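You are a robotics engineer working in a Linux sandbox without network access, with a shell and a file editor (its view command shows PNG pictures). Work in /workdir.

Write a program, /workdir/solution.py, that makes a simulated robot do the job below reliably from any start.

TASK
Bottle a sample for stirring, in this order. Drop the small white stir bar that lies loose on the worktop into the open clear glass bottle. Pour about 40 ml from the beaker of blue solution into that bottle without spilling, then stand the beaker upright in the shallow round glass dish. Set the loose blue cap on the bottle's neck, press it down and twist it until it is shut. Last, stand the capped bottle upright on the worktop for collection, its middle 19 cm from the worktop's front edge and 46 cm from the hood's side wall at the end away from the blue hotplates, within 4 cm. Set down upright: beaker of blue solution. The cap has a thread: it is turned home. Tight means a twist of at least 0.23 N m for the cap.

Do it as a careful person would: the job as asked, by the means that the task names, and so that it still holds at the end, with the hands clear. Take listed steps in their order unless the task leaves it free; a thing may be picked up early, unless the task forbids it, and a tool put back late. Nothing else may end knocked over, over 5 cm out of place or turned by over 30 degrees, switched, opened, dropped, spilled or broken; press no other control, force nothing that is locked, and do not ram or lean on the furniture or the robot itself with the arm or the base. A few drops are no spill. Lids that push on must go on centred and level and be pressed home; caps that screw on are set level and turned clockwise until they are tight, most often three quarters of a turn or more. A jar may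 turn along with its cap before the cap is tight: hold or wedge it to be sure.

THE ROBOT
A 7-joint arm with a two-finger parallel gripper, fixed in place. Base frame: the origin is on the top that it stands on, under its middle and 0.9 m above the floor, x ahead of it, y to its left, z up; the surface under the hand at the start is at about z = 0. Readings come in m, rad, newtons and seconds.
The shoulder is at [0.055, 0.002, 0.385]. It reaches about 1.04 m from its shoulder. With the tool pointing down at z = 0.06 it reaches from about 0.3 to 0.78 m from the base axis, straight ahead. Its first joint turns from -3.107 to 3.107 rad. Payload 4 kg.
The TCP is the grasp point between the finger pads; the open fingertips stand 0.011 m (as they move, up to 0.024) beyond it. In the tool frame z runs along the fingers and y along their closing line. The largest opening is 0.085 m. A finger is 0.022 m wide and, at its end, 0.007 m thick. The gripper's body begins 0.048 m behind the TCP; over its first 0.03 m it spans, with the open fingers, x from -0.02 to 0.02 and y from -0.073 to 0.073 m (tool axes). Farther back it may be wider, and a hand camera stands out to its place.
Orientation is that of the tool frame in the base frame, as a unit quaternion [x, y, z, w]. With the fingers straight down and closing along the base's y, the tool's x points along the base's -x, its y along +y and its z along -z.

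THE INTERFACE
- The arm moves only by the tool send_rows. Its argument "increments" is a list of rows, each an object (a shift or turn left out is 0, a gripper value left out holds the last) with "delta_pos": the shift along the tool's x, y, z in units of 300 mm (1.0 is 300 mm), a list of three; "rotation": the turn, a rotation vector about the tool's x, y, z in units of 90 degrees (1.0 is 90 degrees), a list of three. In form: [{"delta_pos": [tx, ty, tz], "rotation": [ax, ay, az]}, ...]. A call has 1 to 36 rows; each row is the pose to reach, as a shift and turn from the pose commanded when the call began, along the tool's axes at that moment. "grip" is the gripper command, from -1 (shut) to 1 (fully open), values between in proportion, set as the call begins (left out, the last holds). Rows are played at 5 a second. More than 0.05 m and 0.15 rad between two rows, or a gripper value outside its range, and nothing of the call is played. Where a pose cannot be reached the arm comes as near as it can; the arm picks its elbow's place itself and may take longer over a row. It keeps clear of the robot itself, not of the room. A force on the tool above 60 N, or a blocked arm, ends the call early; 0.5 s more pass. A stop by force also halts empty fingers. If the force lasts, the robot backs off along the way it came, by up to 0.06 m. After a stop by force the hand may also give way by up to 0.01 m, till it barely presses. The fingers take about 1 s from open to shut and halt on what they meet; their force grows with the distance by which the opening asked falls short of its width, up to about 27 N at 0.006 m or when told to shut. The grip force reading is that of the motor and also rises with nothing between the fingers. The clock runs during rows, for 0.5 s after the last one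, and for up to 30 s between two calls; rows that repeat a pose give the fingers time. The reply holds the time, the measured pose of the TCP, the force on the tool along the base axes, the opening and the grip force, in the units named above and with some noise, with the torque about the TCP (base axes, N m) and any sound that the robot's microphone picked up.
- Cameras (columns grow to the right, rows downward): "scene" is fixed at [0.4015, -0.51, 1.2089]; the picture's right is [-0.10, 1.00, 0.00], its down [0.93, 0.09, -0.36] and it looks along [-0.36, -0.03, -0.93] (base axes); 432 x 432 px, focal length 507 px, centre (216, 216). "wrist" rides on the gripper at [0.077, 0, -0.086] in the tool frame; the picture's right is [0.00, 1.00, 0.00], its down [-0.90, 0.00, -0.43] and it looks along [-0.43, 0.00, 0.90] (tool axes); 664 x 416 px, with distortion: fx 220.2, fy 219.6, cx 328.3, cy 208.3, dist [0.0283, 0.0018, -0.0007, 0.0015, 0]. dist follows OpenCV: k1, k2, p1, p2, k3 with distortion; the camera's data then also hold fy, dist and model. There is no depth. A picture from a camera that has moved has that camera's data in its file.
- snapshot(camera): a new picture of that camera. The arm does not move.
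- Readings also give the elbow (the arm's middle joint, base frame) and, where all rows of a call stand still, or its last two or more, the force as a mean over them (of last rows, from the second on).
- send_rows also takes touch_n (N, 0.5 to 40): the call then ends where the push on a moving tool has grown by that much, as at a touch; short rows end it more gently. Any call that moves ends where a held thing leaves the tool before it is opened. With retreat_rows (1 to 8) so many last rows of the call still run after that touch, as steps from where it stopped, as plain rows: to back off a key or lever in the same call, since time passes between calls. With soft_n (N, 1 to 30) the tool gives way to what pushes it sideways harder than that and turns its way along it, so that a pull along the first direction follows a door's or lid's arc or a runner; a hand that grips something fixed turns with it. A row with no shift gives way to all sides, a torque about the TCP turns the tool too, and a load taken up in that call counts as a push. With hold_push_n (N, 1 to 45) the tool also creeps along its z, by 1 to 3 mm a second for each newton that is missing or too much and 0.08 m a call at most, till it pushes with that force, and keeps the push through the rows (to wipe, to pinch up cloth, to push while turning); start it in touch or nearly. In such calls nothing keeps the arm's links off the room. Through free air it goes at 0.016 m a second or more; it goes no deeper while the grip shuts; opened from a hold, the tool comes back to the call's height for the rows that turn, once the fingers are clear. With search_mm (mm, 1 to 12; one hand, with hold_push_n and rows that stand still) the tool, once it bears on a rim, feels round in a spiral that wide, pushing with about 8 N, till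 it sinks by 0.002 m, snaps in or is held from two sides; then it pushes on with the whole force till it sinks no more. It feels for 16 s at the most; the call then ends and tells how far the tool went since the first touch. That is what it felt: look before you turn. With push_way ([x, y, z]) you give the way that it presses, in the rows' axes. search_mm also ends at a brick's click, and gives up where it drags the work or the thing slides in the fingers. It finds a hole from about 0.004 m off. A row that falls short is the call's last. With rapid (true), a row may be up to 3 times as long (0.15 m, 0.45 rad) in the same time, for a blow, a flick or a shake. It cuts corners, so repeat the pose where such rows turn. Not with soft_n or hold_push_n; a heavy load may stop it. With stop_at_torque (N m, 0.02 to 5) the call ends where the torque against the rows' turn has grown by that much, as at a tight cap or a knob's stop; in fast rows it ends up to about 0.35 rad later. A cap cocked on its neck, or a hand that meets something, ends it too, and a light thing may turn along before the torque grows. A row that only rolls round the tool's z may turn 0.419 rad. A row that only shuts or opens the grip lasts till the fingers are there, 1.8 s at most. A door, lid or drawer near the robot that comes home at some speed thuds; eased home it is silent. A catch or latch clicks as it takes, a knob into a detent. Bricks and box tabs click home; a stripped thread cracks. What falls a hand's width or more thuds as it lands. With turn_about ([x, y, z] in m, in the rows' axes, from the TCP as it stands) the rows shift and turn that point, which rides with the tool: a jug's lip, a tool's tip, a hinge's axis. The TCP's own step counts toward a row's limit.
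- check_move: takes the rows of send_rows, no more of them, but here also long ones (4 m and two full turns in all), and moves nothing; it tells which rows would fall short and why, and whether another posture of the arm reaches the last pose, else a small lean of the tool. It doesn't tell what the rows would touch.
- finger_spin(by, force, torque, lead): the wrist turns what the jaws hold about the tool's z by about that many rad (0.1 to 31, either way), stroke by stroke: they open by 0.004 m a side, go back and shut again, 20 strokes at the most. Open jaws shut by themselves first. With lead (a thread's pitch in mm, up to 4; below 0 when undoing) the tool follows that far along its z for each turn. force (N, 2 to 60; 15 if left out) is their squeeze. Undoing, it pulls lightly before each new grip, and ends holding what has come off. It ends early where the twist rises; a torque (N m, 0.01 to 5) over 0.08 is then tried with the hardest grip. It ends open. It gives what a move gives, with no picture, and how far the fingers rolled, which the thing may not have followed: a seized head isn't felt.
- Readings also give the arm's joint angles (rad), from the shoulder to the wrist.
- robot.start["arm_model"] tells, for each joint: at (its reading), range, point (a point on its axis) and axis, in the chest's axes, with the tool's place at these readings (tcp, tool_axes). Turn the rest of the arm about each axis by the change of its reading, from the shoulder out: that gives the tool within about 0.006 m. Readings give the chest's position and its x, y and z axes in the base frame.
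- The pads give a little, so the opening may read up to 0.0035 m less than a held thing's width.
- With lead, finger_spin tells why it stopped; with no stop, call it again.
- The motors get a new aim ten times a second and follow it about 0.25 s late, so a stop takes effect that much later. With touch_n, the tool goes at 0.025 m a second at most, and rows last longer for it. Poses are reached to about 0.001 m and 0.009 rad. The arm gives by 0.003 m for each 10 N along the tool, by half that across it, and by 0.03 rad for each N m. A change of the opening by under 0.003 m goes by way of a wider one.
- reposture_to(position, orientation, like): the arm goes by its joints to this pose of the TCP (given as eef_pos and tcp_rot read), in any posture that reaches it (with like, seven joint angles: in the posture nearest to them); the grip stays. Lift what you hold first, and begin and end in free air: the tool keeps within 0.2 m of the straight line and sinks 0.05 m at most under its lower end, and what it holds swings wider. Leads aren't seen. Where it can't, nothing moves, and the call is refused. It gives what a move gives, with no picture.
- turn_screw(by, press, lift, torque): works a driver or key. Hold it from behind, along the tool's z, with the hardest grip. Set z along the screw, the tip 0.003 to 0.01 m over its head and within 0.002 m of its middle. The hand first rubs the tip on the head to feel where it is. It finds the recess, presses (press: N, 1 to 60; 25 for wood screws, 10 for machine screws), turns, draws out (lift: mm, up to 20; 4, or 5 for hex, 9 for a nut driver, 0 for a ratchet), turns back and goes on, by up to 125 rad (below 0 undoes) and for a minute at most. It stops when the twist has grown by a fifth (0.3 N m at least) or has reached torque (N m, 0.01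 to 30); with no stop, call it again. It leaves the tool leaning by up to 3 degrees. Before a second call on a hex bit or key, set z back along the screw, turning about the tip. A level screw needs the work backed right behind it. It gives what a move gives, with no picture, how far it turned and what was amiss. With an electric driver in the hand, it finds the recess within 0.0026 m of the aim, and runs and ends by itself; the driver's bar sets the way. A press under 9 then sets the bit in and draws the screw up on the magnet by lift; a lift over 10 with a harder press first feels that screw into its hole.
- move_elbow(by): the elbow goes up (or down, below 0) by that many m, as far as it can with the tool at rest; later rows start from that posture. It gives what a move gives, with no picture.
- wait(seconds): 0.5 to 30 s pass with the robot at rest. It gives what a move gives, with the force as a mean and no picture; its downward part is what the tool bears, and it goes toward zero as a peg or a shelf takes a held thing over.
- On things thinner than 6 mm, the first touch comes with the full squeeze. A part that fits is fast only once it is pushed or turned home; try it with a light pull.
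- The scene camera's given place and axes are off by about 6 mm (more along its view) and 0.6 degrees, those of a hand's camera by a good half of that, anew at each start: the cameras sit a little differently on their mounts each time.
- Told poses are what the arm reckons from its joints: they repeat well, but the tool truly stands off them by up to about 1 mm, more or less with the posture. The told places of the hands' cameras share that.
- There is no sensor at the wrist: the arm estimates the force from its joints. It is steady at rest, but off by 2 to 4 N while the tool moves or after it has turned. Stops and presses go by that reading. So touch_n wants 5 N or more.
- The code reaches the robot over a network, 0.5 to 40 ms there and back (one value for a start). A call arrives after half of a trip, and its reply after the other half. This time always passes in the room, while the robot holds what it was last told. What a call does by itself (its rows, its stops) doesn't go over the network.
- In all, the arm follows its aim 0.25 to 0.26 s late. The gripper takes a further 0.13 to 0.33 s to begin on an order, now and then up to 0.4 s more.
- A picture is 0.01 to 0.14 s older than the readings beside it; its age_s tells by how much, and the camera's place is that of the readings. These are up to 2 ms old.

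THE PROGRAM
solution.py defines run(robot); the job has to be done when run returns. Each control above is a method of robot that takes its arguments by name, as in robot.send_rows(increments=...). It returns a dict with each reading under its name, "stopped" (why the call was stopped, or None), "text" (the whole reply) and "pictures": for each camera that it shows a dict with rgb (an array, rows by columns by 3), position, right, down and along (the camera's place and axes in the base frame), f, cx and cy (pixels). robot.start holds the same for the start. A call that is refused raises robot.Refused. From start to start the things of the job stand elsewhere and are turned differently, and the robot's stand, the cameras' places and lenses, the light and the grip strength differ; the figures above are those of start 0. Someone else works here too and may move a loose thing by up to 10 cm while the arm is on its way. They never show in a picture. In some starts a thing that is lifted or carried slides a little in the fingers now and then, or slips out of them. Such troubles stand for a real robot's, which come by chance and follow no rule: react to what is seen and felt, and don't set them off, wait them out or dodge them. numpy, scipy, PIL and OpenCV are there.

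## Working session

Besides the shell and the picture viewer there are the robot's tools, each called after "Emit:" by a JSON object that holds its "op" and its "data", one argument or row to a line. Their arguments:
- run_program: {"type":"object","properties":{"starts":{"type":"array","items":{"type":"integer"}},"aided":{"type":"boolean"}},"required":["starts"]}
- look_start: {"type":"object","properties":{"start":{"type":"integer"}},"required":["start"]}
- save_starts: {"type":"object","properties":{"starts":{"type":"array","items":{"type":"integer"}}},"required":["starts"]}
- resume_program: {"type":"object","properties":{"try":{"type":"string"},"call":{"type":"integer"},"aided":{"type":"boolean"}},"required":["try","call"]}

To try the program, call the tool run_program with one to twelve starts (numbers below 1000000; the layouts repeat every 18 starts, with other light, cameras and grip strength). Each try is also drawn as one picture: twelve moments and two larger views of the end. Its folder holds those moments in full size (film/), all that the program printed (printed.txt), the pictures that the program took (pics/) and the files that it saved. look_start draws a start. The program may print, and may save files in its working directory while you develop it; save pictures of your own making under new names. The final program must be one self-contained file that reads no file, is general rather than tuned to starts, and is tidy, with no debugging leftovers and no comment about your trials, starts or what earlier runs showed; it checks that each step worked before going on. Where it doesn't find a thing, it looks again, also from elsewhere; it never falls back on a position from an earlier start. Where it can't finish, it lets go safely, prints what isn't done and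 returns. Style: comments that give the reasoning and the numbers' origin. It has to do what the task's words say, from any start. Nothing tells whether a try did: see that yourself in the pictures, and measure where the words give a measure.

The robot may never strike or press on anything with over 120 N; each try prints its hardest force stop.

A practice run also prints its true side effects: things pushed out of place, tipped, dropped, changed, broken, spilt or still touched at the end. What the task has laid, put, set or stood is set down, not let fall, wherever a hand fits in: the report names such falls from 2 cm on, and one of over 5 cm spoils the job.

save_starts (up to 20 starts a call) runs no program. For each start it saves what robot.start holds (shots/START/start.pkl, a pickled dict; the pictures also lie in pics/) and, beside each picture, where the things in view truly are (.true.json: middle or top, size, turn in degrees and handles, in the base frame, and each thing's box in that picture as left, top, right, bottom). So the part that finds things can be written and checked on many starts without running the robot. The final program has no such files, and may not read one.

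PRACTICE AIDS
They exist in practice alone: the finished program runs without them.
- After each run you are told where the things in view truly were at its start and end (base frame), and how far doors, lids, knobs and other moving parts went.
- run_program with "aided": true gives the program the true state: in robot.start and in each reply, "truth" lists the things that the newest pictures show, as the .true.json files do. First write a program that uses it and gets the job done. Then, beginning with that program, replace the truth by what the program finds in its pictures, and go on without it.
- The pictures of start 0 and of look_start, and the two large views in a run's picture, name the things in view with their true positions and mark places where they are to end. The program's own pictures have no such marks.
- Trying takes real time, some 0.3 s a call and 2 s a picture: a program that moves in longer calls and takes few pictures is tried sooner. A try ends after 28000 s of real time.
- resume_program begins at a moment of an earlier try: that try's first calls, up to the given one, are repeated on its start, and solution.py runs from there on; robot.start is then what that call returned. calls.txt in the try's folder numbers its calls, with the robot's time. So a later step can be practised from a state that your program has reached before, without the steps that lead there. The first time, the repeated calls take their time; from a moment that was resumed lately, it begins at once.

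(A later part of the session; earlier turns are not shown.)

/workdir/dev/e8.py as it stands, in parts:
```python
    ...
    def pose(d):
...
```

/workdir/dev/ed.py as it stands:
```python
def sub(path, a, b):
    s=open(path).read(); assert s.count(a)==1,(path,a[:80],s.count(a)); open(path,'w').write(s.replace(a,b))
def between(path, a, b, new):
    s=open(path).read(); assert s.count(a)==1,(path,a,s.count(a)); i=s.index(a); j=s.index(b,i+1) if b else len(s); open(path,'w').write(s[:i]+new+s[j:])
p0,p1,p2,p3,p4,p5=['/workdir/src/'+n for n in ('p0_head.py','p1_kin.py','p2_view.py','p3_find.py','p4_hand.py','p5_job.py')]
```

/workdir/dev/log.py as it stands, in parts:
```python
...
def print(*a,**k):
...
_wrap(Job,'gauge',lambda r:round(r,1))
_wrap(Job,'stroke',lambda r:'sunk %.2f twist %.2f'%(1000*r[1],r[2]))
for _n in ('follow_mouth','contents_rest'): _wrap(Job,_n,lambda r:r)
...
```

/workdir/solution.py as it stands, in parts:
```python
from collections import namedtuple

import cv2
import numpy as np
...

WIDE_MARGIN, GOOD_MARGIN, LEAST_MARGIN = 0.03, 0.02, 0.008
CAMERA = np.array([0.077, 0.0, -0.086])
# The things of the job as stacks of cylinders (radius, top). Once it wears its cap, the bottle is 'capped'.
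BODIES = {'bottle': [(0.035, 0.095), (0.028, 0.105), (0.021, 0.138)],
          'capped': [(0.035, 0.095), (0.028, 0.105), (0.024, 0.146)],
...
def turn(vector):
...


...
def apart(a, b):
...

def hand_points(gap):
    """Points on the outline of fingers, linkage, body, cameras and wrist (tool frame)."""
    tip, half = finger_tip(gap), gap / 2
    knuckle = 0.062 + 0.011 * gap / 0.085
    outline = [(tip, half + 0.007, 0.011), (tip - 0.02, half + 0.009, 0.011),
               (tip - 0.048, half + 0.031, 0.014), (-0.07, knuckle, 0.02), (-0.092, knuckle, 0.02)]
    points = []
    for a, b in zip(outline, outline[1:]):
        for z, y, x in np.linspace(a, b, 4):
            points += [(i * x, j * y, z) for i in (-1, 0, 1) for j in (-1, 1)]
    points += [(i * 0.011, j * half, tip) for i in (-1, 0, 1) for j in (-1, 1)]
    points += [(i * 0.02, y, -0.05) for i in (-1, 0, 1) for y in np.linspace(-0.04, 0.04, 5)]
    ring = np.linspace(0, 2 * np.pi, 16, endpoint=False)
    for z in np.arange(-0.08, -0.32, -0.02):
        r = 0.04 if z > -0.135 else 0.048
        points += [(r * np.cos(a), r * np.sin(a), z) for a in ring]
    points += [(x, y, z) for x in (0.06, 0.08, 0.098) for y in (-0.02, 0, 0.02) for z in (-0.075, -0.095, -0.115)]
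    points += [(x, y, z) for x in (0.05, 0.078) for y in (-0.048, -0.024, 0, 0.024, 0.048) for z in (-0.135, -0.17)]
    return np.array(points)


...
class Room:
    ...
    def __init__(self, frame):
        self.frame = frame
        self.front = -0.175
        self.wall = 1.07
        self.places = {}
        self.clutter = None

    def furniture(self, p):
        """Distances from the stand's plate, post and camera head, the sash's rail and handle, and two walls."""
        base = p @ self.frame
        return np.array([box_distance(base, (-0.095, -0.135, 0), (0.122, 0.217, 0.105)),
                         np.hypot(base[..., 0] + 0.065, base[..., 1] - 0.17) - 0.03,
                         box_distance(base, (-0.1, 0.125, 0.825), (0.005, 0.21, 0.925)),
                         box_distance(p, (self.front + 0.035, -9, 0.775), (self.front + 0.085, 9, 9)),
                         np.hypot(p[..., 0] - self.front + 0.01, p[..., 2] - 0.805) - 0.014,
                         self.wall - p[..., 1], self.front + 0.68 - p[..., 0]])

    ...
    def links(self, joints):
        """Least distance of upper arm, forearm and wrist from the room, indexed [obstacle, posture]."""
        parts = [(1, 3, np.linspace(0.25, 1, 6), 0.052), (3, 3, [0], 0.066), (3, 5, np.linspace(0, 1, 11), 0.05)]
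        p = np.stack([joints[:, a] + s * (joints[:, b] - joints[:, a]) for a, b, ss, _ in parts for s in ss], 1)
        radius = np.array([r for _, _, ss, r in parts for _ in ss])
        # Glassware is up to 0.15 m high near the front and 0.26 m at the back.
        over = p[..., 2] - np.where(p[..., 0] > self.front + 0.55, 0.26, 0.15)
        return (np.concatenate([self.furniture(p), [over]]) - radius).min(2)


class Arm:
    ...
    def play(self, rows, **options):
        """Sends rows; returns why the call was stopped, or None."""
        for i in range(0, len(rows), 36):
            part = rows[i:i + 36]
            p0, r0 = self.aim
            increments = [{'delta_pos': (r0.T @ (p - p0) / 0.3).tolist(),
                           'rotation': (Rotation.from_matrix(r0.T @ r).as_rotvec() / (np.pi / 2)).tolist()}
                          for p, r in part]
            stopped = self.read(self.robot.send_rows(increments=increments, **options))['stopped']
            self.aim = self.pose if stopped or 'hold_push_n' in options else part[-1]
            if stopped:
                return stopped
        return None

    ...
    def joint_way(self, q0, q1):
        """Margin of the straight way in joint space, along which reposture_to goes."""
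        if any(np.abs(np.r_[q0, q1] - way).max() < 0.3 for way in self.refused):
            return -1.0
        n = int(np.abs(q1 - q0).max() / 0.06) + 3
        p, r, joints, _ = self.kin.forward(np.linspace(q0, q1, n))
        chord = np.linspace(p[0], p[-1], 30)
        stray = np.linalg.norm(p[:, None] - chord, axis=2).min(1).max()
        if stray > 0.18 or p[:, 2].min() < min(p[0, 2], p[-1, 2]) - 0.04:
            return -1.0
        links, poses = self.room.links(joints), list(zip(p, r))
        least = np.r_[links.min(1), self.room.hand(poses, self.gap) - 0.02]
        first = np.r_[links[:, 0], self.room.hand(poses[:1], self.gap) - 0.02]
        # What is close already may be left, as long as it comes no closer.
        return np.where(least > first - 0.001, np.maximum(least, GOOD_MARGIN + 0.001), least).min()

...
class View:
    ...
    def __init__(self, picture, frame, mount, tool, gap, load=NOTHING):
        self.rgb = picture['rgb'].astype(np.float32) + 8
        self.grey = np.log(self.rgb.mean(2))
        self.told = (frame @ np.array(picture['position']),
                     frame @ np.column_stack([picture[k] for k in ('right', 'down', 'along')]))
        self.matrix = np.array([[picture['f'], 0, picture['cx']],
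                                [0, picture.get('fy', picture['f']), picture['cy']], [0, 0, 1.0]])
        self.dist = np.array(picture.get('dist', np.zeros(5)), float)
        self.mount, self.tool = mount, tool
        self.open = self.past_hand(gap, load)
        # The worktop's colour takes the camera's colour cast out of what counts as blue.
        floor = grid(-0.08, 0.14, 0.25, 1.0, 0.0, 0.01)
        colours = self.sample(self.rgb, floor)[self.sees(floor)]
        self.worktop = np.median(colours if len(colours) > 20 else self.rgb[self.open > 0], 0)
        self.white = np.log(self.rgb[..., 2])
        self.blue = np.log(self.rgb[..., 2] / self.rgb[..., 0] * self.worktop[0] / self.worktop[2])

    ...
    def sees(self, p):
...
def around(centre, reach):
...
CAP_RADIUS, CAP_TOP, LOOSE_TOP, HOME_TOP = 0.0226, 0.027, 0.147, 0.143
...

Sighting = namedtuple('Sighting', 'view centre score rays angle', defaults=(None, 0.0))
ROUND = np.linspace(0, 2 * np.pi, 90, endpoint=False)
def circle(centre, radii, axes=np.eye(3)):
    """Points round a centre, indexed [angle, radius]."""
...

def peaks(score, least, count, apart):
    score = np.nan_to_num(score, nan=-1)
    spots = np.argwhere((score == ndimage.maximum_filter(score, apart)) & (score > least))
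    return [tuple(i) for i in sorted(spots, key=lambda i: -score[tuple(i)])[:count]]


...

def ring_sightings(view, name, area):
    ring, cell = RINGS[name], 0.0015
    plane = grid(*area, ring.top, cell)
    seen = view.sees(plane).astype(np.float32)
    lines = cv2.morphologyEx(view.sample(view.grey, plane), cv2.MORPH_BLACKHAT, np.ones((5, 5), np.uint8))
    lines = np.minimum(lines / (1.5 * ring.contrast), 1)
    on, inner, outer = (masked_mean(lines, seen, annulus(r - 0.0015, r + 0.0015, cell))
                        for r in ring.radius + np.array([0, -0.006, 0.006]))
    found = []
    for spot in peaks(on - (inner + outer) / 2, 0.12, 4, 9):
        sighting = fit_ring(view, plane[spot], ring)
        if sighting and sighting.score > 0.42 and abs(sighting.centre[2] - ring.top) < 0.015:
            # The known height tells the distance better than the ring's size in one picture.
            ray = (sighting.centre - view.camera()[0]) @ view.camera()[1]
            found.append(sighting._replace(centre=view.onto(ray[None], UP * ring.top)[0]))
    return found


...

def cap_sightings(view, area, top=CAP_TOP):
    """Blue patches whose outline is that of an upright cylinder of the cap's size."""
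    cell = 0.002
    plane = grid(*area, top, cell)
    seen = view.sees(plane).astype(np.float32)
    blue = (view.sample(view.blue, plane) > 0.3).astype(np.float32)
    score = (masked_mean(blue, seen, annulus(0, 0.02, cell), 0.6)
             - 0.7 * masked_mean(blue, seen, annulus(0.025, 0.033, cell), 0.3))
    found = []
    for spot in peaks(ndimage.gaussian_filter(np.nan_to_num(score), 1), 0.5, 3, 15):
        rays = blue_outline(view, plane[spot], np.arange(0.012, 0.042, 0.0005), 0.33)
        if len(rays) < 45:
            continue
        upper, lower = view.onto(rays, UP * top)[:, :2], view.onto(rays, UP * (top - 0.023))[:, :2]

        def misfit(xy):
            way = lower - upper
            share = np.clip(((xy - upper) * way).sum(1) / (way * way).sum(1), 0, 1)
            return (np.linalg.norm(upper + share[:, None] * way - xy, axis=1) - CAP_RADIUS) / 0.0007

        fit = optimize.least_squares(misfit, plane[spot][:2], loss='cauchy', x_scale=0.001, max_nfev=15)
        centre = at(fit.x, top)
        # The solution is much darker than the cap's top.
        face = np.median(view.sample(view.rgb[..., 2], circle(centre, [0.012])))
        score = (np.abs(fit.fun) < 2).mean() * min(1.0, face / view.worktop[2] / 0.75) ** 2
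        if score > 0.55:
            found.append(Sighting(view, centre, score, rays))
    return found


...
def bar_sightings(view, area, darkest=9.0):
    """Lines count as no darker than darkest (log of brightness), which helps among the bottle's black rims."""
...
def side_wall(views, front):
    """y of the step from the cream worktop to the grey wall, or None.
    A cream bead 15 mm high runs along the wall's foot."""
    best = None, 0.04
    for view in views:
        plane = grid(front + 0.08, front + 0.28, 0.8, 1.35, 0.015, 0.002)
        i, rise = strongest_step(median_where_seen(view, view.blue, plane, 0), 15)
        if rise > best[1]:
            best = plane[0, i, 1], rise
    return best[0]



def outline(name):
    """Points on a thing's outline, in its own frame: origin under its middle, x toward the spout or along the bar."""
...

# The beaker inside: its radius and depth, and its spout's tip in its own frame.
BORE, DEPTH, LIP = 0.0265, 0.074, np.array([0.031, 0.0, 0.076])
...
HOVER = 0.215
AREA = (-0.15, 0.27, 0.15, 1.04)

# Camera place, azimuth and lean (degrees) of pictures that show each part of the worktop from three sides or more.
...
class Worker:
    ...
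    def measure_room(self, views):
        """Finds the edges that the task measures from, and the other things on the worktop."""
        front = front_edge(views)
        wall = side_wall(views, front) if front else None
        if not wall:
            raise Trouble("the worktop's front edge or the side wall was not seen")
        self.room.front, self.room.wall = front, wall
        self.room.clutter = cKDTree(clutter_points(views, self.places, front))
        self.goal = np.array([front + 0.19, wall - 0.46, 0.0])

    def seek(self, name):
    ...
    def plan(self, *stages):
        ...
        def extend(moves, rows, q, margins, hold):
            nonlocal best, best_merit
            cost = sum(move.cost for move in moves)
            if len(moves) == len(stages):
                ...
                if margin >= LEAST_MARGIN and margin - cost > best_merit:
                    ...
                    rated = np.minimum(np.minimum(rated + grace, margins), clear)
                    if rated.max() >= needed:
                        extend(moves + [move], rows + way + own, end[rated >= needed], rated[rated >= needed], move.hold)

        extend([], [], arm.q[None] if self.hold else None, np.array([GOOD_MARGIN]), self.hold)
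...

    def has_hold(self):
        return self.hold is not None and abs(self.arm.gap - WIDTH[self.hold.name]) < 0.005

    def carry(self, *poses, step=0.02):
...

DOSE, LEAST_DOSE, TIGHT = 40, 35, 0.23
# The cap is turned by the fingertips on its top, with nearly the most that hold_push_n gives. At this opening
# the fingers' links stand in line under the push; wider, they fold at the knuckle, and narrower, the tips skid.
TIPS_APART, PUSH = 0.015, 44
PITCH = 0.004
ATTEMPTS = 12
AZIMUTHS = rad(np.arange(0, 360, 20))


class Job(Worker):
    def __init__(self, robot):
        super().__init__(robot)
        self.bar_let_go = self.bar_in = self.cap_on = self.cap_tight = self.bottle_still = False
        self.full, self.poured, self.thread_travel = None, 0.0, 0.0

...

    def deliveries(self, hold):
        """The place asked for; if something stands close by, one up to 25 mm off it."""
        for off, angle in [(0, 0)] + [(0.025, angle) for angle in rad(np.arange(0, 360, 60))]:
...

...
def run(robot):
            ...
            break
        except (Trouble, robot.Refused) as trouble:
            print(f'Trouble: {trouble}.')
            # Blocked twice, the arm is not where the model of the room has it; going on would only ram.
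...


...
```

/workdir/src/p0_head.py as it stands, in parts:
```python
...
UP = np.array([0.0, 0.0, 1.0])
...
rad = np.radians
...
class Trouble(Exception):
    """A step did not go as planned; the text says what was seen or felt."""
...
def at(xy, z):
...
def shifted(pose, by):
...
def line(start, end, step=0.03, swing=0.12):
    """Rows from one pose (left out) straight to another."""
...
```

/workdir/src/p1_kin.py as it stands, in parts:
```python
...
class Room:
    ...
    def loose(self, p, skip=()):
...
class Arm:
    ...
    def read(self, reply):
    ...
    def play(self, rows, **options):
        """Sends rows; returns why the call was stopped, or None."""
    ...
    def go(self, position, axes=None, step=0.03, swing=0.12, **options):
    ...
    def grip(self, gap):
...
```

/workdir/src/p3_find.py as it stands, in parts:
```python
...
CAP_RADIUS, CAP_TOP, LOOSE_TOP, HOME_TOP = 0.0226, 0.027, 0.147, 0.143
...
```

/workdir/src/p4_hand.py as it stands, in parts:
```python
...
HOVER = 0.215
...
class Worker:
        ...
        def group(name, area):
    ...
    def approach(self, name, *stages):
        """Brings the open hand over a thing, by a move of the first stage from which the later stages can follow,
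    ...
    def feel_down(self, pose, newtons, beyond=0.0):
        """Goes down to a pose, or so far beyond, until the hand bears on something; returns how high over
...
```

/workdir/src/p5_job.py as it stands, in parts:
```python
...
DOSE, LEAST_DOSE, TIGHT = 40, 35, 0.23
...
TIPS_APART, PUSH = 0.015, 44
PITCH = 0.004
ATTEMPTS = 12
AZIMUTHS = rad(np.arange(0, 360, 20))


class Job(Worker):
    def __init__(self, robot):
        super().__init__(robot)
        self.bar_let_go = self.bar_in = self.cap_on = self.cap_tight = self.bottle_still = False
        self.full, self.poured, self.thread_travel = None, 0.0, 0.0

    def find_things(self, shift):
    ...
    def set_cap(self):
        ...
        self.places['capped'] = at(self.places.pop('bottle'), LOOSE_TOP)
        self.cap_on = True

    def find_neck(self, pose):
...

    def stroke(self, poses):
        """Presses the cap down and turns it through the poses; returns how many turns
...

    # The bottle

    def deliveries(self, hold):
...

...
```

```bash
cd /workdir && cat > dev/tstroke.py <<'E'
import re,glob,sys
for f in sorted(sum((glob.glob(f'runs/{p}*/log.txt') for p in sys.argv[1:]),[])):
    t=open(f).read(); out=[]
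    for blk in re.findall(r'CALL stroke.*?END stroke.*?\n',t,re.S):
        rows=blk.split('END feel_down')[1].split('\n')[1:]
        rows=[r for r in rows if re.match(r'  \d',r)]
        z=lambda r:float(re.search(r'\[[^,]*, [^,]*, ([^\]]*)\]',r).group(1))
        tz=lambda r:float(re.search(r'Tz (\S+)',r).group(1))
        gap=lambda r:float(re.search(r'gap (\S+)',r).group(1))
        good=[]
        for r in rows[6:9]:
            if 'stopped' in r or gap(r)>0.03: break
            good.append(r)
        out.append('%.1f>%s(%d,%s,g%.0f)'%(1000*z(rows[5]),'%.1f'%(1000*z(good[-1])) if good else '-',len(good),'%.2f'%(sum(map(tz,good))/len(good)-tz(rows[-1])) if good else '-',1000*max(map(gap,rows[:9]))))
    if out: print(f.split('/')[1],' '.join(out))
E
python3 dev/tstroke.py 035 042; grep -h "FOUND" runs/03[25]*/log.txt runs/04*/log.txt | grep -o "goal.*" | sort | uniq | awk '{print}' | tr '\n' ' ' | sed 's/goal//g' | cut -c1-2500
```

```text
035_start19 170.2>168.2(3,0.05,g16) 167.3>165.7(3,0.03,g18) 165.9>165.4(3,0.41,g17) 165.1>165.3(3,0.43,g16)
035_start20 170.4>168.4(3,0.22,g16) 168.4>166.7(3,0.05,g16) 166.8>165.8(3,0.39,g25) 165.3>163.2(3,0.42,g20) 164.1>-(0,-,g88) 165.8>165.7(1,0.42,g18) 165.0>165.7(3,0.43,g29) 165.7>-(0,-,g16) 165.7>-(0,-,g16) 165.4>165.8(3,0.46,g16) 164.5>163.4(3,0.35,g20)
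035_start27 170.2>168.1(3,0.08,g15) 166.7>164.9(3,-0.09,g18) 166.5>164.8(3,0.46,g16) 164.1>163.3(3,0.48,g18) 165.4>165.4(3,0.49,g16)
035_start28 170.3>168.3(3,0.10,g16) 168.4>166.7(3,-0.00,g16) 166.6>165.5(1,0.39,g16) 165.8>165.3(3,0.29,g16) 165.6>165.6(3,0.55,g16)
035_start29 170.2>168.4(3,0.01,g16) 168.5>166.5(3,-0.05,g17) 166.3>163.6(3,0.24,g19) 165.4>165.4(3,0.27,g16) 165.4>165.4(3,0.45,g17)
035_start30 170.5>168.4(3,0.01,g16) 168.4>166.6(3,0.06,g16) 166.5>165.4(2,0.47,g17) 165.6>165.6(3,0.35,g16) 165.6>165.4(3,0.23,g16) 165.7>165.3(3,0.34,g16) 165.3>165.4(2,0.34,g16) 165.5>165.4(1,0.50,g16) 165.6>165.6(3,0.25,g17) 165.3>165.4(3,0.36,g17) 165.7>165.4(3,0.35,g17)
035_start33 170.0>168.2(3,0.15,g17) 168.3>-(0,-,g16) 167.6>166.2(3,0.16,g17) 165.9>165.4(3,0.55,g18)
035_start35 170.5>168.8(3,0.21,g15) 168.5>166.6(3,0.16,g16) 165.4>163.0(3,0.46,g21) 165.8>165.7(3,0.48,g16) 165.5>165.7(3,0.30,g16)
035_start37 170.4>168.7(3,0.10,g16) 167.9>166.4(3,0.00,g18) 166.8>165.7(1,0.28,g17) 165.6>165.6(3,0.53,g17) 165.5>165.7(3,0.40,g18)
042_start41 170.3>168.5(3,0.02,g16) 168.4>166.6(3,0.12,g17) 166.5>165.6(3,0.50,g17) 165.3>162.4(3,0.22,g23) 165.5>165.3(3,0.42,g17) 165.5>165.6(2,0.45,g17) 165.5>165.4(3,0.36,g17) 165.4>165.4(1,0.45,g17) 165.6>165.6(3,0.41,g17) 165.9>165.4(2,0.17,g18) 165.5>-(0,-,g17) 165.7>165.6(3,0.26,g16) 165.5>165.6(3,0.22,g17) 165.4>165.7(3,0.47,g17)
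042_start42 170.4>168.7(3,0.11,g17) 168.6>166.7(3,0.12,g18) 166.7>165.7(1,0.39,g16) 165.4>165.5(3,0.17,g18) 165.6>165.6(3,0.52,g18)
042_start43 170.1>168.2(3,0.18,g16) 168.3>166.4(3,0.16,g16) 165.3>163.5(3,0.28,g18) 164.1>163.5(3,0.15,g18) 163.4>163.5(3,0.36,g20) 155.1>-(0,-,g88) 165.2>165.5(3,0.19,g15) 165.4>165.4(3,0.44,g16) 165.2>165.4(3,0.34,g16)
042_start44 170.2>168.3(3,0.13,g16) 168.1>166.5(3,0.18,g17) 166.4>-(0,-,g16) 165.3>-(0,-,g16) 165.4>165.3(1,0.42,g16) 165.6>165.4(3,0.48,g16) 165.6>165.3(1,0.46,g16) 165.4>164.6(3,0.50,g17) 165.4>165.3(3,0.48,g16)
042_start45 171.0>169.1(3,0.03,g16) 169.2>167.0(3,0.02,g16) 167.4>166.0(3,0.49,g16) 166.3>166.3(3,0.47,g16)
042_start48 170.9>-(0,-,g16) 170.2>168.7(3,-0.01,g16) 168.6>166.8(3,0.14,g16) 166.7>-(0,-,g19) 166.1>166.1(3,0.40,g16) 165.9>-(0,-,g16) 166.2>166.3(3,0.42,g16) 166.2>-(0,-,g19) 165.7>-(0,-,g88) 166.1>166.4(3,0.49,g16) 166.0>166.3(3,0.50,g16)
 None  [0.019 0.602 0.   ]  [0.02  0.604 0.   ]  [0.021 0.602 0.   ]  [0.021 0.604 0.   ]  [0.021 0.606 0.   ]  [0.021 0.654 0.   ]  [0.023 0.554 0.   ]  [0.023 0.604 0.   ]  [0.023 0.606 0.   ]  [0.023 0.654 0.   ] 
```

```bash
cd /workdir && awk '/CALL stroke/{c++} c==6' runs/042_start43/log.txt | sed 's/ q \[.*//' | cut -c1-200 | head -30; awk '/CALL stroke/{c++} c==9' runs/042_start48/log.txt | sed 's/ q \[.*//' | cut -c1-200 | head -22;  awk '/CALL stroke/{c++} c==5' runs/035_start20/log.txt | sed 's/ q \[.*//' | cut -c1-200 | head -22
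```

```text
CALL stroke []
  591.7 [0.0184, 0.5864, 0.2043] az100 l-0 gap 0.0152 ff 0.1 F [1.6, -0.4, 1.8] Tz 0.09
CALL feel_down [8, 0.008]
  597.1 [0.0187, 0.5867, 0.1658] az100 l-0 gap 0.0152 ff 0.0 F [-0.5, 1.1, -0.3] Tz -0.18 stopped in row 24: the force on the tool changed by as much as was asked; the commanded pose now lies on the r
END feel_down -0.0016652068646759444 0.0s
  599.2 [0.0183, 0.5876, 0.1657] az100 l-0 gap 0.0152 ff 0.4 F [-0.3, -2.5, 13.5] Tz -0.2
  600.3 [0.0183, 0.5869, 0.1654] az100 l0 gap 0.0152 ff 0.2 F [0.0, -0.8, 14.3] Tz -0.17
  602.4 [0.0182, 0.5873, 0.1654] az100 l0 gap 0.0157 ff 0.7 F [0.6, -4.0, 27.3] Tz -0.08
  603.5 [0.0182, 0.5867, 0.1653] az100 l1 gap 0.0157 ff 0.7 F [-0.3, -0.2, 27.8] Tz -0.11
  606.2 [0.015, 0.5875, 0.1638] az100 l0 gap 0.0176 ff 10.2 F [-1.1, -4.7, 42.2] Tz -0.04
  608.1 [0.0169, 0.586, 0.1551] az100 l1 gap 0.0419 ff 19.7 F [-2.0, 4.2, 32.5] Tz -0.28
  611.7 [0.0171, 0.5886, 0.1149] az-1 l-0 gap 0.088 ff 3.3 F [-1.3, -1.8, 43.9] Tz 0.37
  614.1 [0.0182, 0.5889, 0.1287] az-2 l-0 gap 0.0813 ff 3.0 F [-1.9, -0.2, 8.4] Tz -0.13
  615.1 [0.0191, 0.589, 0.1574] az-2 l-0 gap 0.0464 ff 4.1 F [-0.8, -0.2, 11.1] Tz -0.04 stopped in row 3: the held thing left the tool; the commanded pose is now the measured one
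  615.8 [0.0191, 0.5905, 0.1651] az-2 l-0 gap 0.0152 ff 0.0 F [0.1, 0.1, 6.7] Tz 0.13 stopped in row 1: the held thing left the tool; the commanded pose is now the measured one
  616.9 [0.0169, 0.5879, 0.2102] az-2 l-0 gap 0.0147 ff 0.1 F [-0.8, 1.7, -1.7] Tz -0.03
END stroke sunk 1.35 twist 0.00 0.1s
CALL approach ['capped']
CALL plan []
END plan cost 0.0000 3.5s
  624.2 [0.0173, 0.5874, 0.2103] az100 l-0 gap 0.0147 ff 0.0 F [-0.6, -0.5, -0.3] Tz -0.09
  626.0 [0.0176, 0.5873, 0.2101] az100 l-0 gap 0.0656 ff 0.1 F [-0.5, -0.2, -0.3] Tz -0.07
CALL undisturbed ['capped']
LOOK 86 dish[0, 0] beaker[0, -1] capped[3, 3] REL 80 z 0.129
END undisturbed True 0.3s
  627.1 [0.0149, 0.5861, 0.2003] az100 l-0 gap 0.0656 ff 0.1 F [-0.5, -1.0, -0.5] Tz -0.3
LOOK 87 dish[0, 0] beaker[0, -1] capped[1, 1] REL 80 z 0.129
CALL sight ['capped']
END sight ([0.0144, 0.5874, 0.143], np.float64(0.88)) 0.0s
END approach  4.0s
CALL stroke []
  701.9 [-0.0101, 0.5561, 0.2061] az0 l0 gap 0.0148 ff 0.0 F [0.4, 1.4, 0.4] Tz 0.1
CALL feel_down [8, 0.008]
  707.1 [-0.0105, 0.5566, 0.1665] az0 l0 gap 0.0148 ff 0.1 F [-1.4, -1.7, 6.4] Tz -0.12
END feel_down -0.0030652068646760122 0.0s
  709.2 [-0.0106, 0.5571, 0.1665] az0 l0 gap 0.0152 ff 1.0 F [-1.0, -4.2, 13.6] Tz -0.12
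  710.3 [-0.0108, 0.5561, 0.1665] az-0 l0 gap 0.0152 ff 0.3 F [0.9, 0.6, 12.9] Tz -0.12
  712.5 [-0.0108, 0.5566, 0.1664] az-0 l0 gap 0.0152 ff 0.9 F [1.9, -2.4, 27.3] Tz -0.14
  713.6 [-0.0106, 0.5562, 0.1661] az-0 l0 gap 0.016 ff 1.9 F [-0.1, -0.7, 28.6] Tz -0.22
  715.8 [-0.0107, 0.5567, 0.1662] az0 l0 gap 0.0156 ff 1.7 F [0.3, -4.4, 42.4] Tz -0.18
  717.7 [-0.0105, 0.5529, 0.1657] az0 l0 gap 0.0156 ff 4.7 F [-0.2, -5.1, 44.6] Tz -0.26
  721.3 [-0.01, 0.5532, 0.1162] az-102 l-0 gap 0.088 ff 0.0 F [-1.0, -0.7, 23.8] Tz 0.03
  723.2 [-0.0103, 0.5575, 0.1486] az-102 l1 gap 0.0543 ff 8.0 F [0.6, -4.5, 16.2] Tz -0.37
  724.2 [-0.01, 0.5569, 0.1655] az-102 l0 gap 0.016 ff 0.2 F [1.9, -2.7, 14.1] Tz -0.22 stopped in row 3: the held thing left the tool; the commanded pose is now the measured one
  725.3 [-0.0105, 0.5517, 0.2086] az-102 l1 gap 0.0144 ff 0.2 F [-0.8, -2.7, 4.5] Tz -0.3
END stroke sunk 1.36 twist 0.00 0.1s
CALL approach ['capped']
CALL plan []
END plan cost 0.0000 0.3s
  729.5 [-0.0108, 0.5516, 0.2084] az0 l-0 gap 0.0144 ff 0.0 F [-0.9, -1.0, -0.2] Tz -0.06
  731.0 [-0.0108, 0.5516, 0.2084] az0 l-0 gap 0.0663 ff 0.0 F [-0.6, -0.6, 0.2] Tz -0.06
CALL undisturbed ['capped']
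CALL stroke []
  371.8 [0.0062, 0.4823, 0.2043] az-0 l0 gap 0.0151 ff 0.1 F [0.0, 0.7, 1.6] Tz 0.11
CALL feel_down [8, 0.008]
  376.9 [0.0061, 0.4824, 0.1659] az-0 l0 gap 0.0151 ff 0.0 F [-0.2, -0.3, 0.0] Tz 0.0 stopped in row 23: the force on the tool changed by as much as was asked; the commanded pose now lies on the row's
END feel_down -0.0015652068646759554 0.0s
  379.0 [0.0059, 0.4827, 0.1657] az-0 l0 gap 0.0157 ff 1.0 F [1.0, -3.4, 14.0] Tz 0.0
  380.1 [0.0062, 0.4821, 0.1657] az-0 l-0 gap 0.0151 ff 0.2 F [-0.8, -0.5, 14.0] Tz 0.02
  382.3 [0.0059, 0.4826, 0.1656] az-0 l0 gap 0.0157 ff 0.9 F [0.6, -3.1, 27.8] Tz 0.01
  383.9 [0.006, 0.4812, 0.1658] az-0 l0 gap 0.0145 ff 2.5 F [0.2, -0.7, 29.3] Tz -0.1
  386.0 [0.0059, 0.481, 0.1657] az-0 l0 gap 0.0145 ff 2.0 F [1.2, -5.0, 42.5] Tz -0.09
  388.1 [0.0062, 0.4777, 0.1641] az0 l0 gap 0.022 ff 0.1 F [-0.3, -3.0, 44.4] Tz -0.15
  391.6 [0.009, 0.4822, 0.1146] az-101 l-1 gap 0.0876 ff 0.1 F [2.4, 3.9, 43.1] Tz 0.45
  393.6 [0.0078, 0.4827, 0.1307] az-102 l1 gap 0.0696 ff 2.5 F [-0.5, -0.5, 3.3] Tz -0.28
  394.9 [0.0095, 0.4831, 0.2132] az-102 l1 gap 0.0159 ff 0.2 F [-0.3, 0.2, -1.3] Tz -0.46
END stroke sunk 1.35 twist 0.00 0.0s
CALL approach ['capped']
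CALL plan []
END plan cost 0.0000 0.2s
  399.0 [0.0099, 0.4828, 0.2135] az0 l-0 gap 0.0148 ff 0.1 F [0.1, -1.4, -1.0] Tz -0.17
  400.5 [0.0094, 0.4827, 0.2133] az0 l-0 gap 0.0661 ff 0.1 F [0.0, -1.2, -0.9] Tz -0.16
CALL undisturbed ['capped']
LOOK 43 dish[1, -1] beaker[0, -2] capped[-9, -3] REL 35 z 0.129
```

```bash
cd /workdir && mkdir -p bak && cp -r src bak/src_pre_tidy && cat > /tmp/e.py <<'E'
exec(open('/workdir/dev/ed.py').read())
between(p5,"    def stroke(self, poses):","    # The bottle\n",'''    def press(self, rows, push):
        """Plays rows under a push; False if the call was stopped or the fingers have begun to splay."""
        return not self.arm.play(rows, hold_push_n=push) and self.arm.gap < 1.5 * TIPS_APART

    def stroke(self, poses):
        """Presses the cap down and turns it through the poses, as long as the fingers stay firm.
        Returns the Stroke up to the last pose reached, or None."""
        arm = self.arm
        arm.grip(TIPS_APART)
        if abs(self.feel_down(poses[0], 8, 0.008)) > 0.006:
            raise Trouble("the fingertips did not meet the cap's top")
        # The push bends the arm outward, which would drag the bottle; so it is built up in
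        # three steps, and after each the hand gives way to the side force by 0.8 mm a newton.
        firm, eased = True, np.zeros(3)
        for push in (PUSH / 3, PUSH * 2 / 3, PUSH):
            if firm := firm and self.press([arm.aim] * 8, push):
                give = 0.0008 * at(arm.force, 0)
                eased += give
                firm = self.press([shifted(arm.aim, give)] * 3, push)
        start, reached, twists = arm.pose, arm.pose, []
        if firm and self.loose_height is None:
            self.loose_height = start[0][2]
        for _, axes in poses[1:]:
            if firm := firm and self.press(line(arm.aim, (arm.aim[0], axes)), PUSH):
                reached = arm.pose
                twists.append(arm.reply['torque'][2])
        end = arm.pose[0]
        # Back the way it was loaded. As the fingers spring back, the robot may take that for a lost load and stop.
        arm.go(end - eased + UP * 0.0009 * PUSH, step=0.008)
        for _ in range(4):
            arm.aim = arm.pose
            if not arm.go(at(end, HOVER)):
                break
        self.places['capped'] = at(end, self.capped_top)
        if not twists:
            return None
        # The torque reading has an offset that changes with the posture; the free hand tells it.
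        return Stroke(Rotation.from_matrix(start[1].T @ reached[1]).magnitude() / (2 * np.pi),
                      start[0][2] - reached[0][2], np.mean(twists) - arm.reply['torque'][2],
                      self.loose_height - reached[0][2])

    def tighten(self):
        """One hand cannot hold the bottle too, so the push does: the worktop's friction takes about 0.009 N m
        for each newton, 0.4 N m in all. Gripped from the side, the cap would slide through the pads at half that
        push. The cap is tight when the thread has drawn it down by three quarters of a turn or more and, over two
        strokes, it sinks much less than the pitch would have it and turns against that friction.
        The mean of two twists reads true to about 0.1 N m."""
        strokes = []
        for _ in range(14):
            move = self.approach('capped', self.strokes)
            if not move:
                raise Trouble('there is no room to turn the cap')
            if stroke := self.stroke(move.poses[1:-1]):
                strokes.append(stroke)
                self.capped_top = np.clip(LOOSE_TOP - stroke.drawn, HOME_TOP, LOOSE_TOP)
                mean = Stroke(*np.mean(strokes[-2:], 0))
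                self.cap_tight = (len(strokes) > 1 and stroke.drawn > 0.75 * PITCH
                                  and mean.sunk < 0.5 * PITCH * mean.turns and mean.twist > TIGHT + 0.1)
                if self.cap_tight:
                    return
        raise Trouble('the cap does not come tight')

''')
sub(p5,"        self.full, self.poured, self.thread_travel = None, 0.0, 0.0\n","        self.full = self.loose_height = None\n        self.poured = 0.0\n")
sub(p5,"        self.cap_on = True\n","        self.cap_on, self.cap_tight, self.loose_height, self.capped_top = True, False, None, LOOSE_TOP\n")
sub(p5,"AZIMUTHS = rad(np.arange(0, 360, 20))\n","""AZIMUTHS = rad(np.arange(0, 360, 20))

# One turn of the hand on the cap: how many turns it went, how far it sank meanwhile,
# the twist on the way, and how far the thread has drawn the cap down since it lay loose.
Stroke = namedtuple('Stroke', 'turns sunk twist drawn')
""")
sub('/workdir/dev/log.py',"lambda r:'sunk %.2f twist %.2f'%(1000*r[1],r[2])","lambda r:r and 'sunk %.2f twist %.2f turns %.2f drawn %.1f'%(1000*r.sunk,r.twist,r.turns,1000*r.drawn)")
E
python3 /tmp/e.py && cat src/p*.py | awk 'length>120{print NR": "length": "$0}'; python3 -m pyflakes --version 2>&1 | head -1; python3 -m pycodestyle --version 2>&1 | head -1; python3 --version
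```

```text
718: 121:         showing = sum(bool(v.sees(circle(s.centre, [0.03])).all()) for v in views if all(t.view is not v for t in group))
1080: 121:                         extend(moves + [move], rows + way + own, end[rated >= needed], rated[rated >= needed], move.hold)
1182: 121:         """Places on the flat of the worktop, 5 cm apart and nearest first, where a thing has 18 mm of room all round."""
1251: 123:         if self.bar_let_go and 'bottle' in places and apart(places.get('bar', places['bottle']), places['bottle']) < 0.035:
1317: 125:                 found += [s for s in bar_sightings(views[-1], around(bottle, 0.03), 0.07) if apart(s.centre, bottle) < 0.028]
python3.13: No module named pyflakes
python3.13: No module named pycodestyle
Python 3.13.15
```

```bash
cd /workdir && cat > /tmp/e.py <<'E'
exec(open('/workdir/dev/ed.py').read())
# ---- p0
between(p0,"from collections import namedtuple","import cv2",'''"""Bottles a sample for stirring in a fume hood.

The stir bar goes into the bottle, 40 ml are poured after it, the beaker is stood in the dish, the cap is
screwed on, and the bottle is stood at its place. All is found with the wrist camera, whose mount is first
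calibrated on the glass rims. Each move is checked against a model of arm, hood and glassware, and each
step by picture or touch. If a step fails, the hand is emptied, all is found anew, and the job goes on.

Lengths are in m and angles in rad, in the hood frame (see Worker). The sizes written here are those of
robot, hood and labware; where anything stands is measured each time.
"""
from collections import namedtuple

''')
between(p0,"WIDE_MARGIN, GOOD_MARGIN","BODIES = ",'''# Room to spare along a way. The arm model is true to 6 mm, so nothing under the least margin is taken;
# beyond the wide one, more is no better.
WIDE_MARGIN, GOOD_MARGIN, LEAST_MARGIN = 0.03, 0.02, 0.008
# The wrist camera's place in the tool frame, from the robot's description.
CAMERA = np.array([0.077, 0.0, -0.086])

# The labware's outer sizes as stacks of cylinders (radius, top). Once it wears its cap, the bottle is 'capped'.
''')
# ---- p1
sub(p1,'''def hand_points(gap):
    """Points on the outline of fingers, linkage, body, cameras and wrist (tool frame)."""''','''def hand_points(gap):
    """Points on the outline of fingers, linkage, body, cameras and wrist (tool frame).
    The description gives the fingers and the body's front; the rest is as pictures of the hand show it."""''')
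sub(p1,'''        self.front = -0.175
        self.wall = 1.07
''','''        # Rough values that only keep the first look round clear; the job uses the measured ones.
        self.front, self.wall = -0.175, 1.07
''')
sub(p1,'''        """Distances from the stand's plate, post and camera head, the sash's rail and handle, and two walls."""''','''        """Distances from the stand's plate, post and camera head, the sash's rail and handle, and two walls.
        The stand's parts are fixed in the base frame, the hood's to the worktop's front edge."""''')
sub(p1,'''        parts = [(1, 3, np.linspace(0.25, 1, 6), 0.052)''','''        # Balls along the links: from joint, to joint, shares of the way, and the link's radius.
        parts = [(1, 3, np.linspace(0.25, 1, 6), 0.052)''')
sub(p1,'''        """Sends rows; returns why the call was stopped, or None."""''','''        """Sends poses as rows, 36 to a call in units of 0.3 m and 90 degrees; returns why it stopped, or None."""''')
sub(p1,'''        stray = np.linalg.norm(p[:, None] - chord''','''        # The robot refuses a way that strays 0.2 m from the straight line or sinks 0.05 m under its ends.
        stray = np.linalg.norm(p[:, None] - chord''')
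# ---- p2
s=open(p2).read(); open(p2,'w').write('\n\n'+s.strip('\n')+'\n')
sub(p2,'''        self.rgb = picture['rgb'].astype(np.float32) + 8
''','''        # Contrasts are taken as logs, which the light's strength drops out of; the 8 tames the grain in black.
        self.rgb = picture['rgb'].astype(np.float32) + 8
''')
# ---- p3
s=open(p3).read(); open(p3,'w').write('\n\n# ---------------------------------------------------------------- finding things in pictures\n\n'+s.strip('\n')+'\n')
sub(p3,"    return best[0]\n\n\n\ndef outline","    return best[0]\n\n\ndef outline")
sub(p3,'''Sighting = namedtuple(''','''# A thing in one picture: its centre, how well it fits (0 to 1), the rays to its outline, and a bar's direction.
Sighting = namedtuple(''')
sub(p3,'''def peaks(score, least, count, apart):
    score = np.nan_to_num(score, nan=-1)
    spots = np.argwhere((score == ndimage.maximum_filter(score, apart)) & (score > least))''','''def peaks(score, least, count, spacing):
    score = np.nan_to_num(score, nan=-1)
    spots = np.argwhere((score == ndimage.maximum_filter(score, spacing)) & (score > least))''')
sub(p3,'''def ring_sightings(view, name, area):
''','''def ring_sightings(view, name, area):
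    """The picture is laid on the plane of the rim, where the rim is a true circle; the best few spots are fitted."""
''')
sub(p3,'''def cap_sightings(view, area, top=CAP_TOP):
    """Blue patches whose outline is that of an upright cylinder of the cap's size."""''','''def cap_sightings(view, area, top=CAP_TOP):
    """Blue patches whose outline is that of an upright cylinder of the cap's size, with 23 mm of side showing.
    Blue begins at a third more blue to red than the worktop has, about half the cap's own contrast."""''')
sub(p3,'''        showing = sum(bool(v.sees(circle(s.centre, [0.03])).all()) for v in views if all(t.view is not v for t in group))
''','''        others = [v for v in views if all(t.view is not v for t in group)]
        showing = sum(bool(v.sees(circle(s.centre, [0.03])).all()) for v in others)
''')
sub(p3,'''# The beaker inside: its radius and depth, and its spout's tip in its own frame.''','''# ---------------------------------------------------------------- the beaker in the hand

# The beaker inside: its radius and depth, and its spout's tip in its own frame.''')
# ---- p4
s=open(p4).read(); open(p4,'w').write('\n\n'+s.strip('\n')+'\n')
sub(p4,"AREA = (-0.15, 0.27, 0.15, 1.04)\n","# The part of the worktop (x from, to; y from, to) that the hand can reach from above.\nAREA = (-0.15, 0.27, 0.15, 1.04)\n")
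sub(p4,'''                    if rated.max() >= needed:
                        extend(moves + [move], rows + way + own, end[rated >= needed], rated[rated >= needed], move.hold)
''','''                    if (good := rated >= needed).any():
                        extend(moves + [move], rows + way + own, end[good], rated[good], move.hold)
''')
sub(p4,'''        """Places on the flat of the worktop, 5 cm apart and nearest first, where a thing has 18 mm of room all round."""''','''        """Places on the flat of the worktop, 5 cm apart and nearest first, with 18 mm of room round the thing."""''')
sub(p4,'''    def has_hold(self):
''','''    def has_hold(self):
        """The opening reads up to 3.5 mm short, as the pads give."""
''')
# ---- p5
s=open(p5).read(); open(p5,'w').write('\n\n'+s.strip('\n')+'\n')
sub(p5,"DOSE, LEAST_DOSE, TIGHT = 40, 35, 0.23\n","""# The dose (ml) and the twist (N m) are the task's. The level reads to about 2 ml, and a top-up
# of under 5 ml would only dribble.
DOSE, LEAST_DOSE, TIGHT = 40, 35, 0.23
""")
sub(p5,"PITCH = 0.004\nATTEMPTS = 12\n","# The thread draws the cap down by this much in a turn.\nPITCH = 0.004\nATTEMPTS = 12\n")
sub(p5,'''class Job(Worker):
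''','''class Job(Worker):
    """The steps of the job, and how far it has come."""

''')
sub(p5,'''        if self.bar_let_go and 'bottle' in places and apart(places.get('bar', places['bottle']), places['bottle']) < 0.035:
            self.bar_in = True
''','''        if self.bar_let_go and 'bottle' in places:
            self.bar_in |= 'bar' not in places or apart(places['bar'], places['bottle']) < 0.035
''')
sub(p5,'''                found += [s for s in bar_sightings(views[-1], around(bottle, 0.03), 0.07) if apart(s.centre, bottle) < 0.028]
''','''                found += [s for s in bar_sightings(views[-1], around(bottle, 0.03), 0.07)
                          if apart(s.centre, bottle) < 0.028]
''')
sub(p5,'''    def deliveries(self, hold):
        """The place asked for; if something stands close by, one up to 25 mm off it."""''','''    def deliveries(self, hold):
        """The place asked for; if something stands close by, one 25 mm off it, of the 40 mm allowed."""''')
sub(p4,"        self.goal = np.array([front + 0.19, wall - 0.46, 0.0])\n","        # The task's place for the bottle: 19 cm from the edge and 46 cm from the wall.\n        self.goal = np.array([front + 0.19, wall - 0.46, 0.0])\n")
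sub(p5,'''        except (Trouble, robot.Refused) as trouble:
''','''        except (Trouble, robot.Refused, ValueError) as trouble:  # a fit to a poor picture raises ValueError
''')
E
python3 /tmp/e.py && cat src/p*.py > solution.py && awk 'length>120{print NR": "length": "$0}' solution.py; python3 -c "
import ast,re
s=open('solution.py').read(); t=ast.parse(s); print(len(s.splitlines()),'lines')
names=[n.name for n in ast.walk(t) if isinstance(n,(ast.FunctionDef,ast.ClassDef))]
for n in ast.walk(t):
    if isinstance(n,ast.Assign):
        for x in ast.walk(n.targets[0]):
            if isinstance(x,ast.Name) and x.id.isupper(): names.append(x.id)
print([n for n in set(names) if len(re.findall(r'\b'+n+r'\b',s))<2])
print(re.findall(r'\n\n\n\n.*',s))
"; cat src/p*.py dev/log.py > solution.py
```

```text
1741 lines
[]
[]
```

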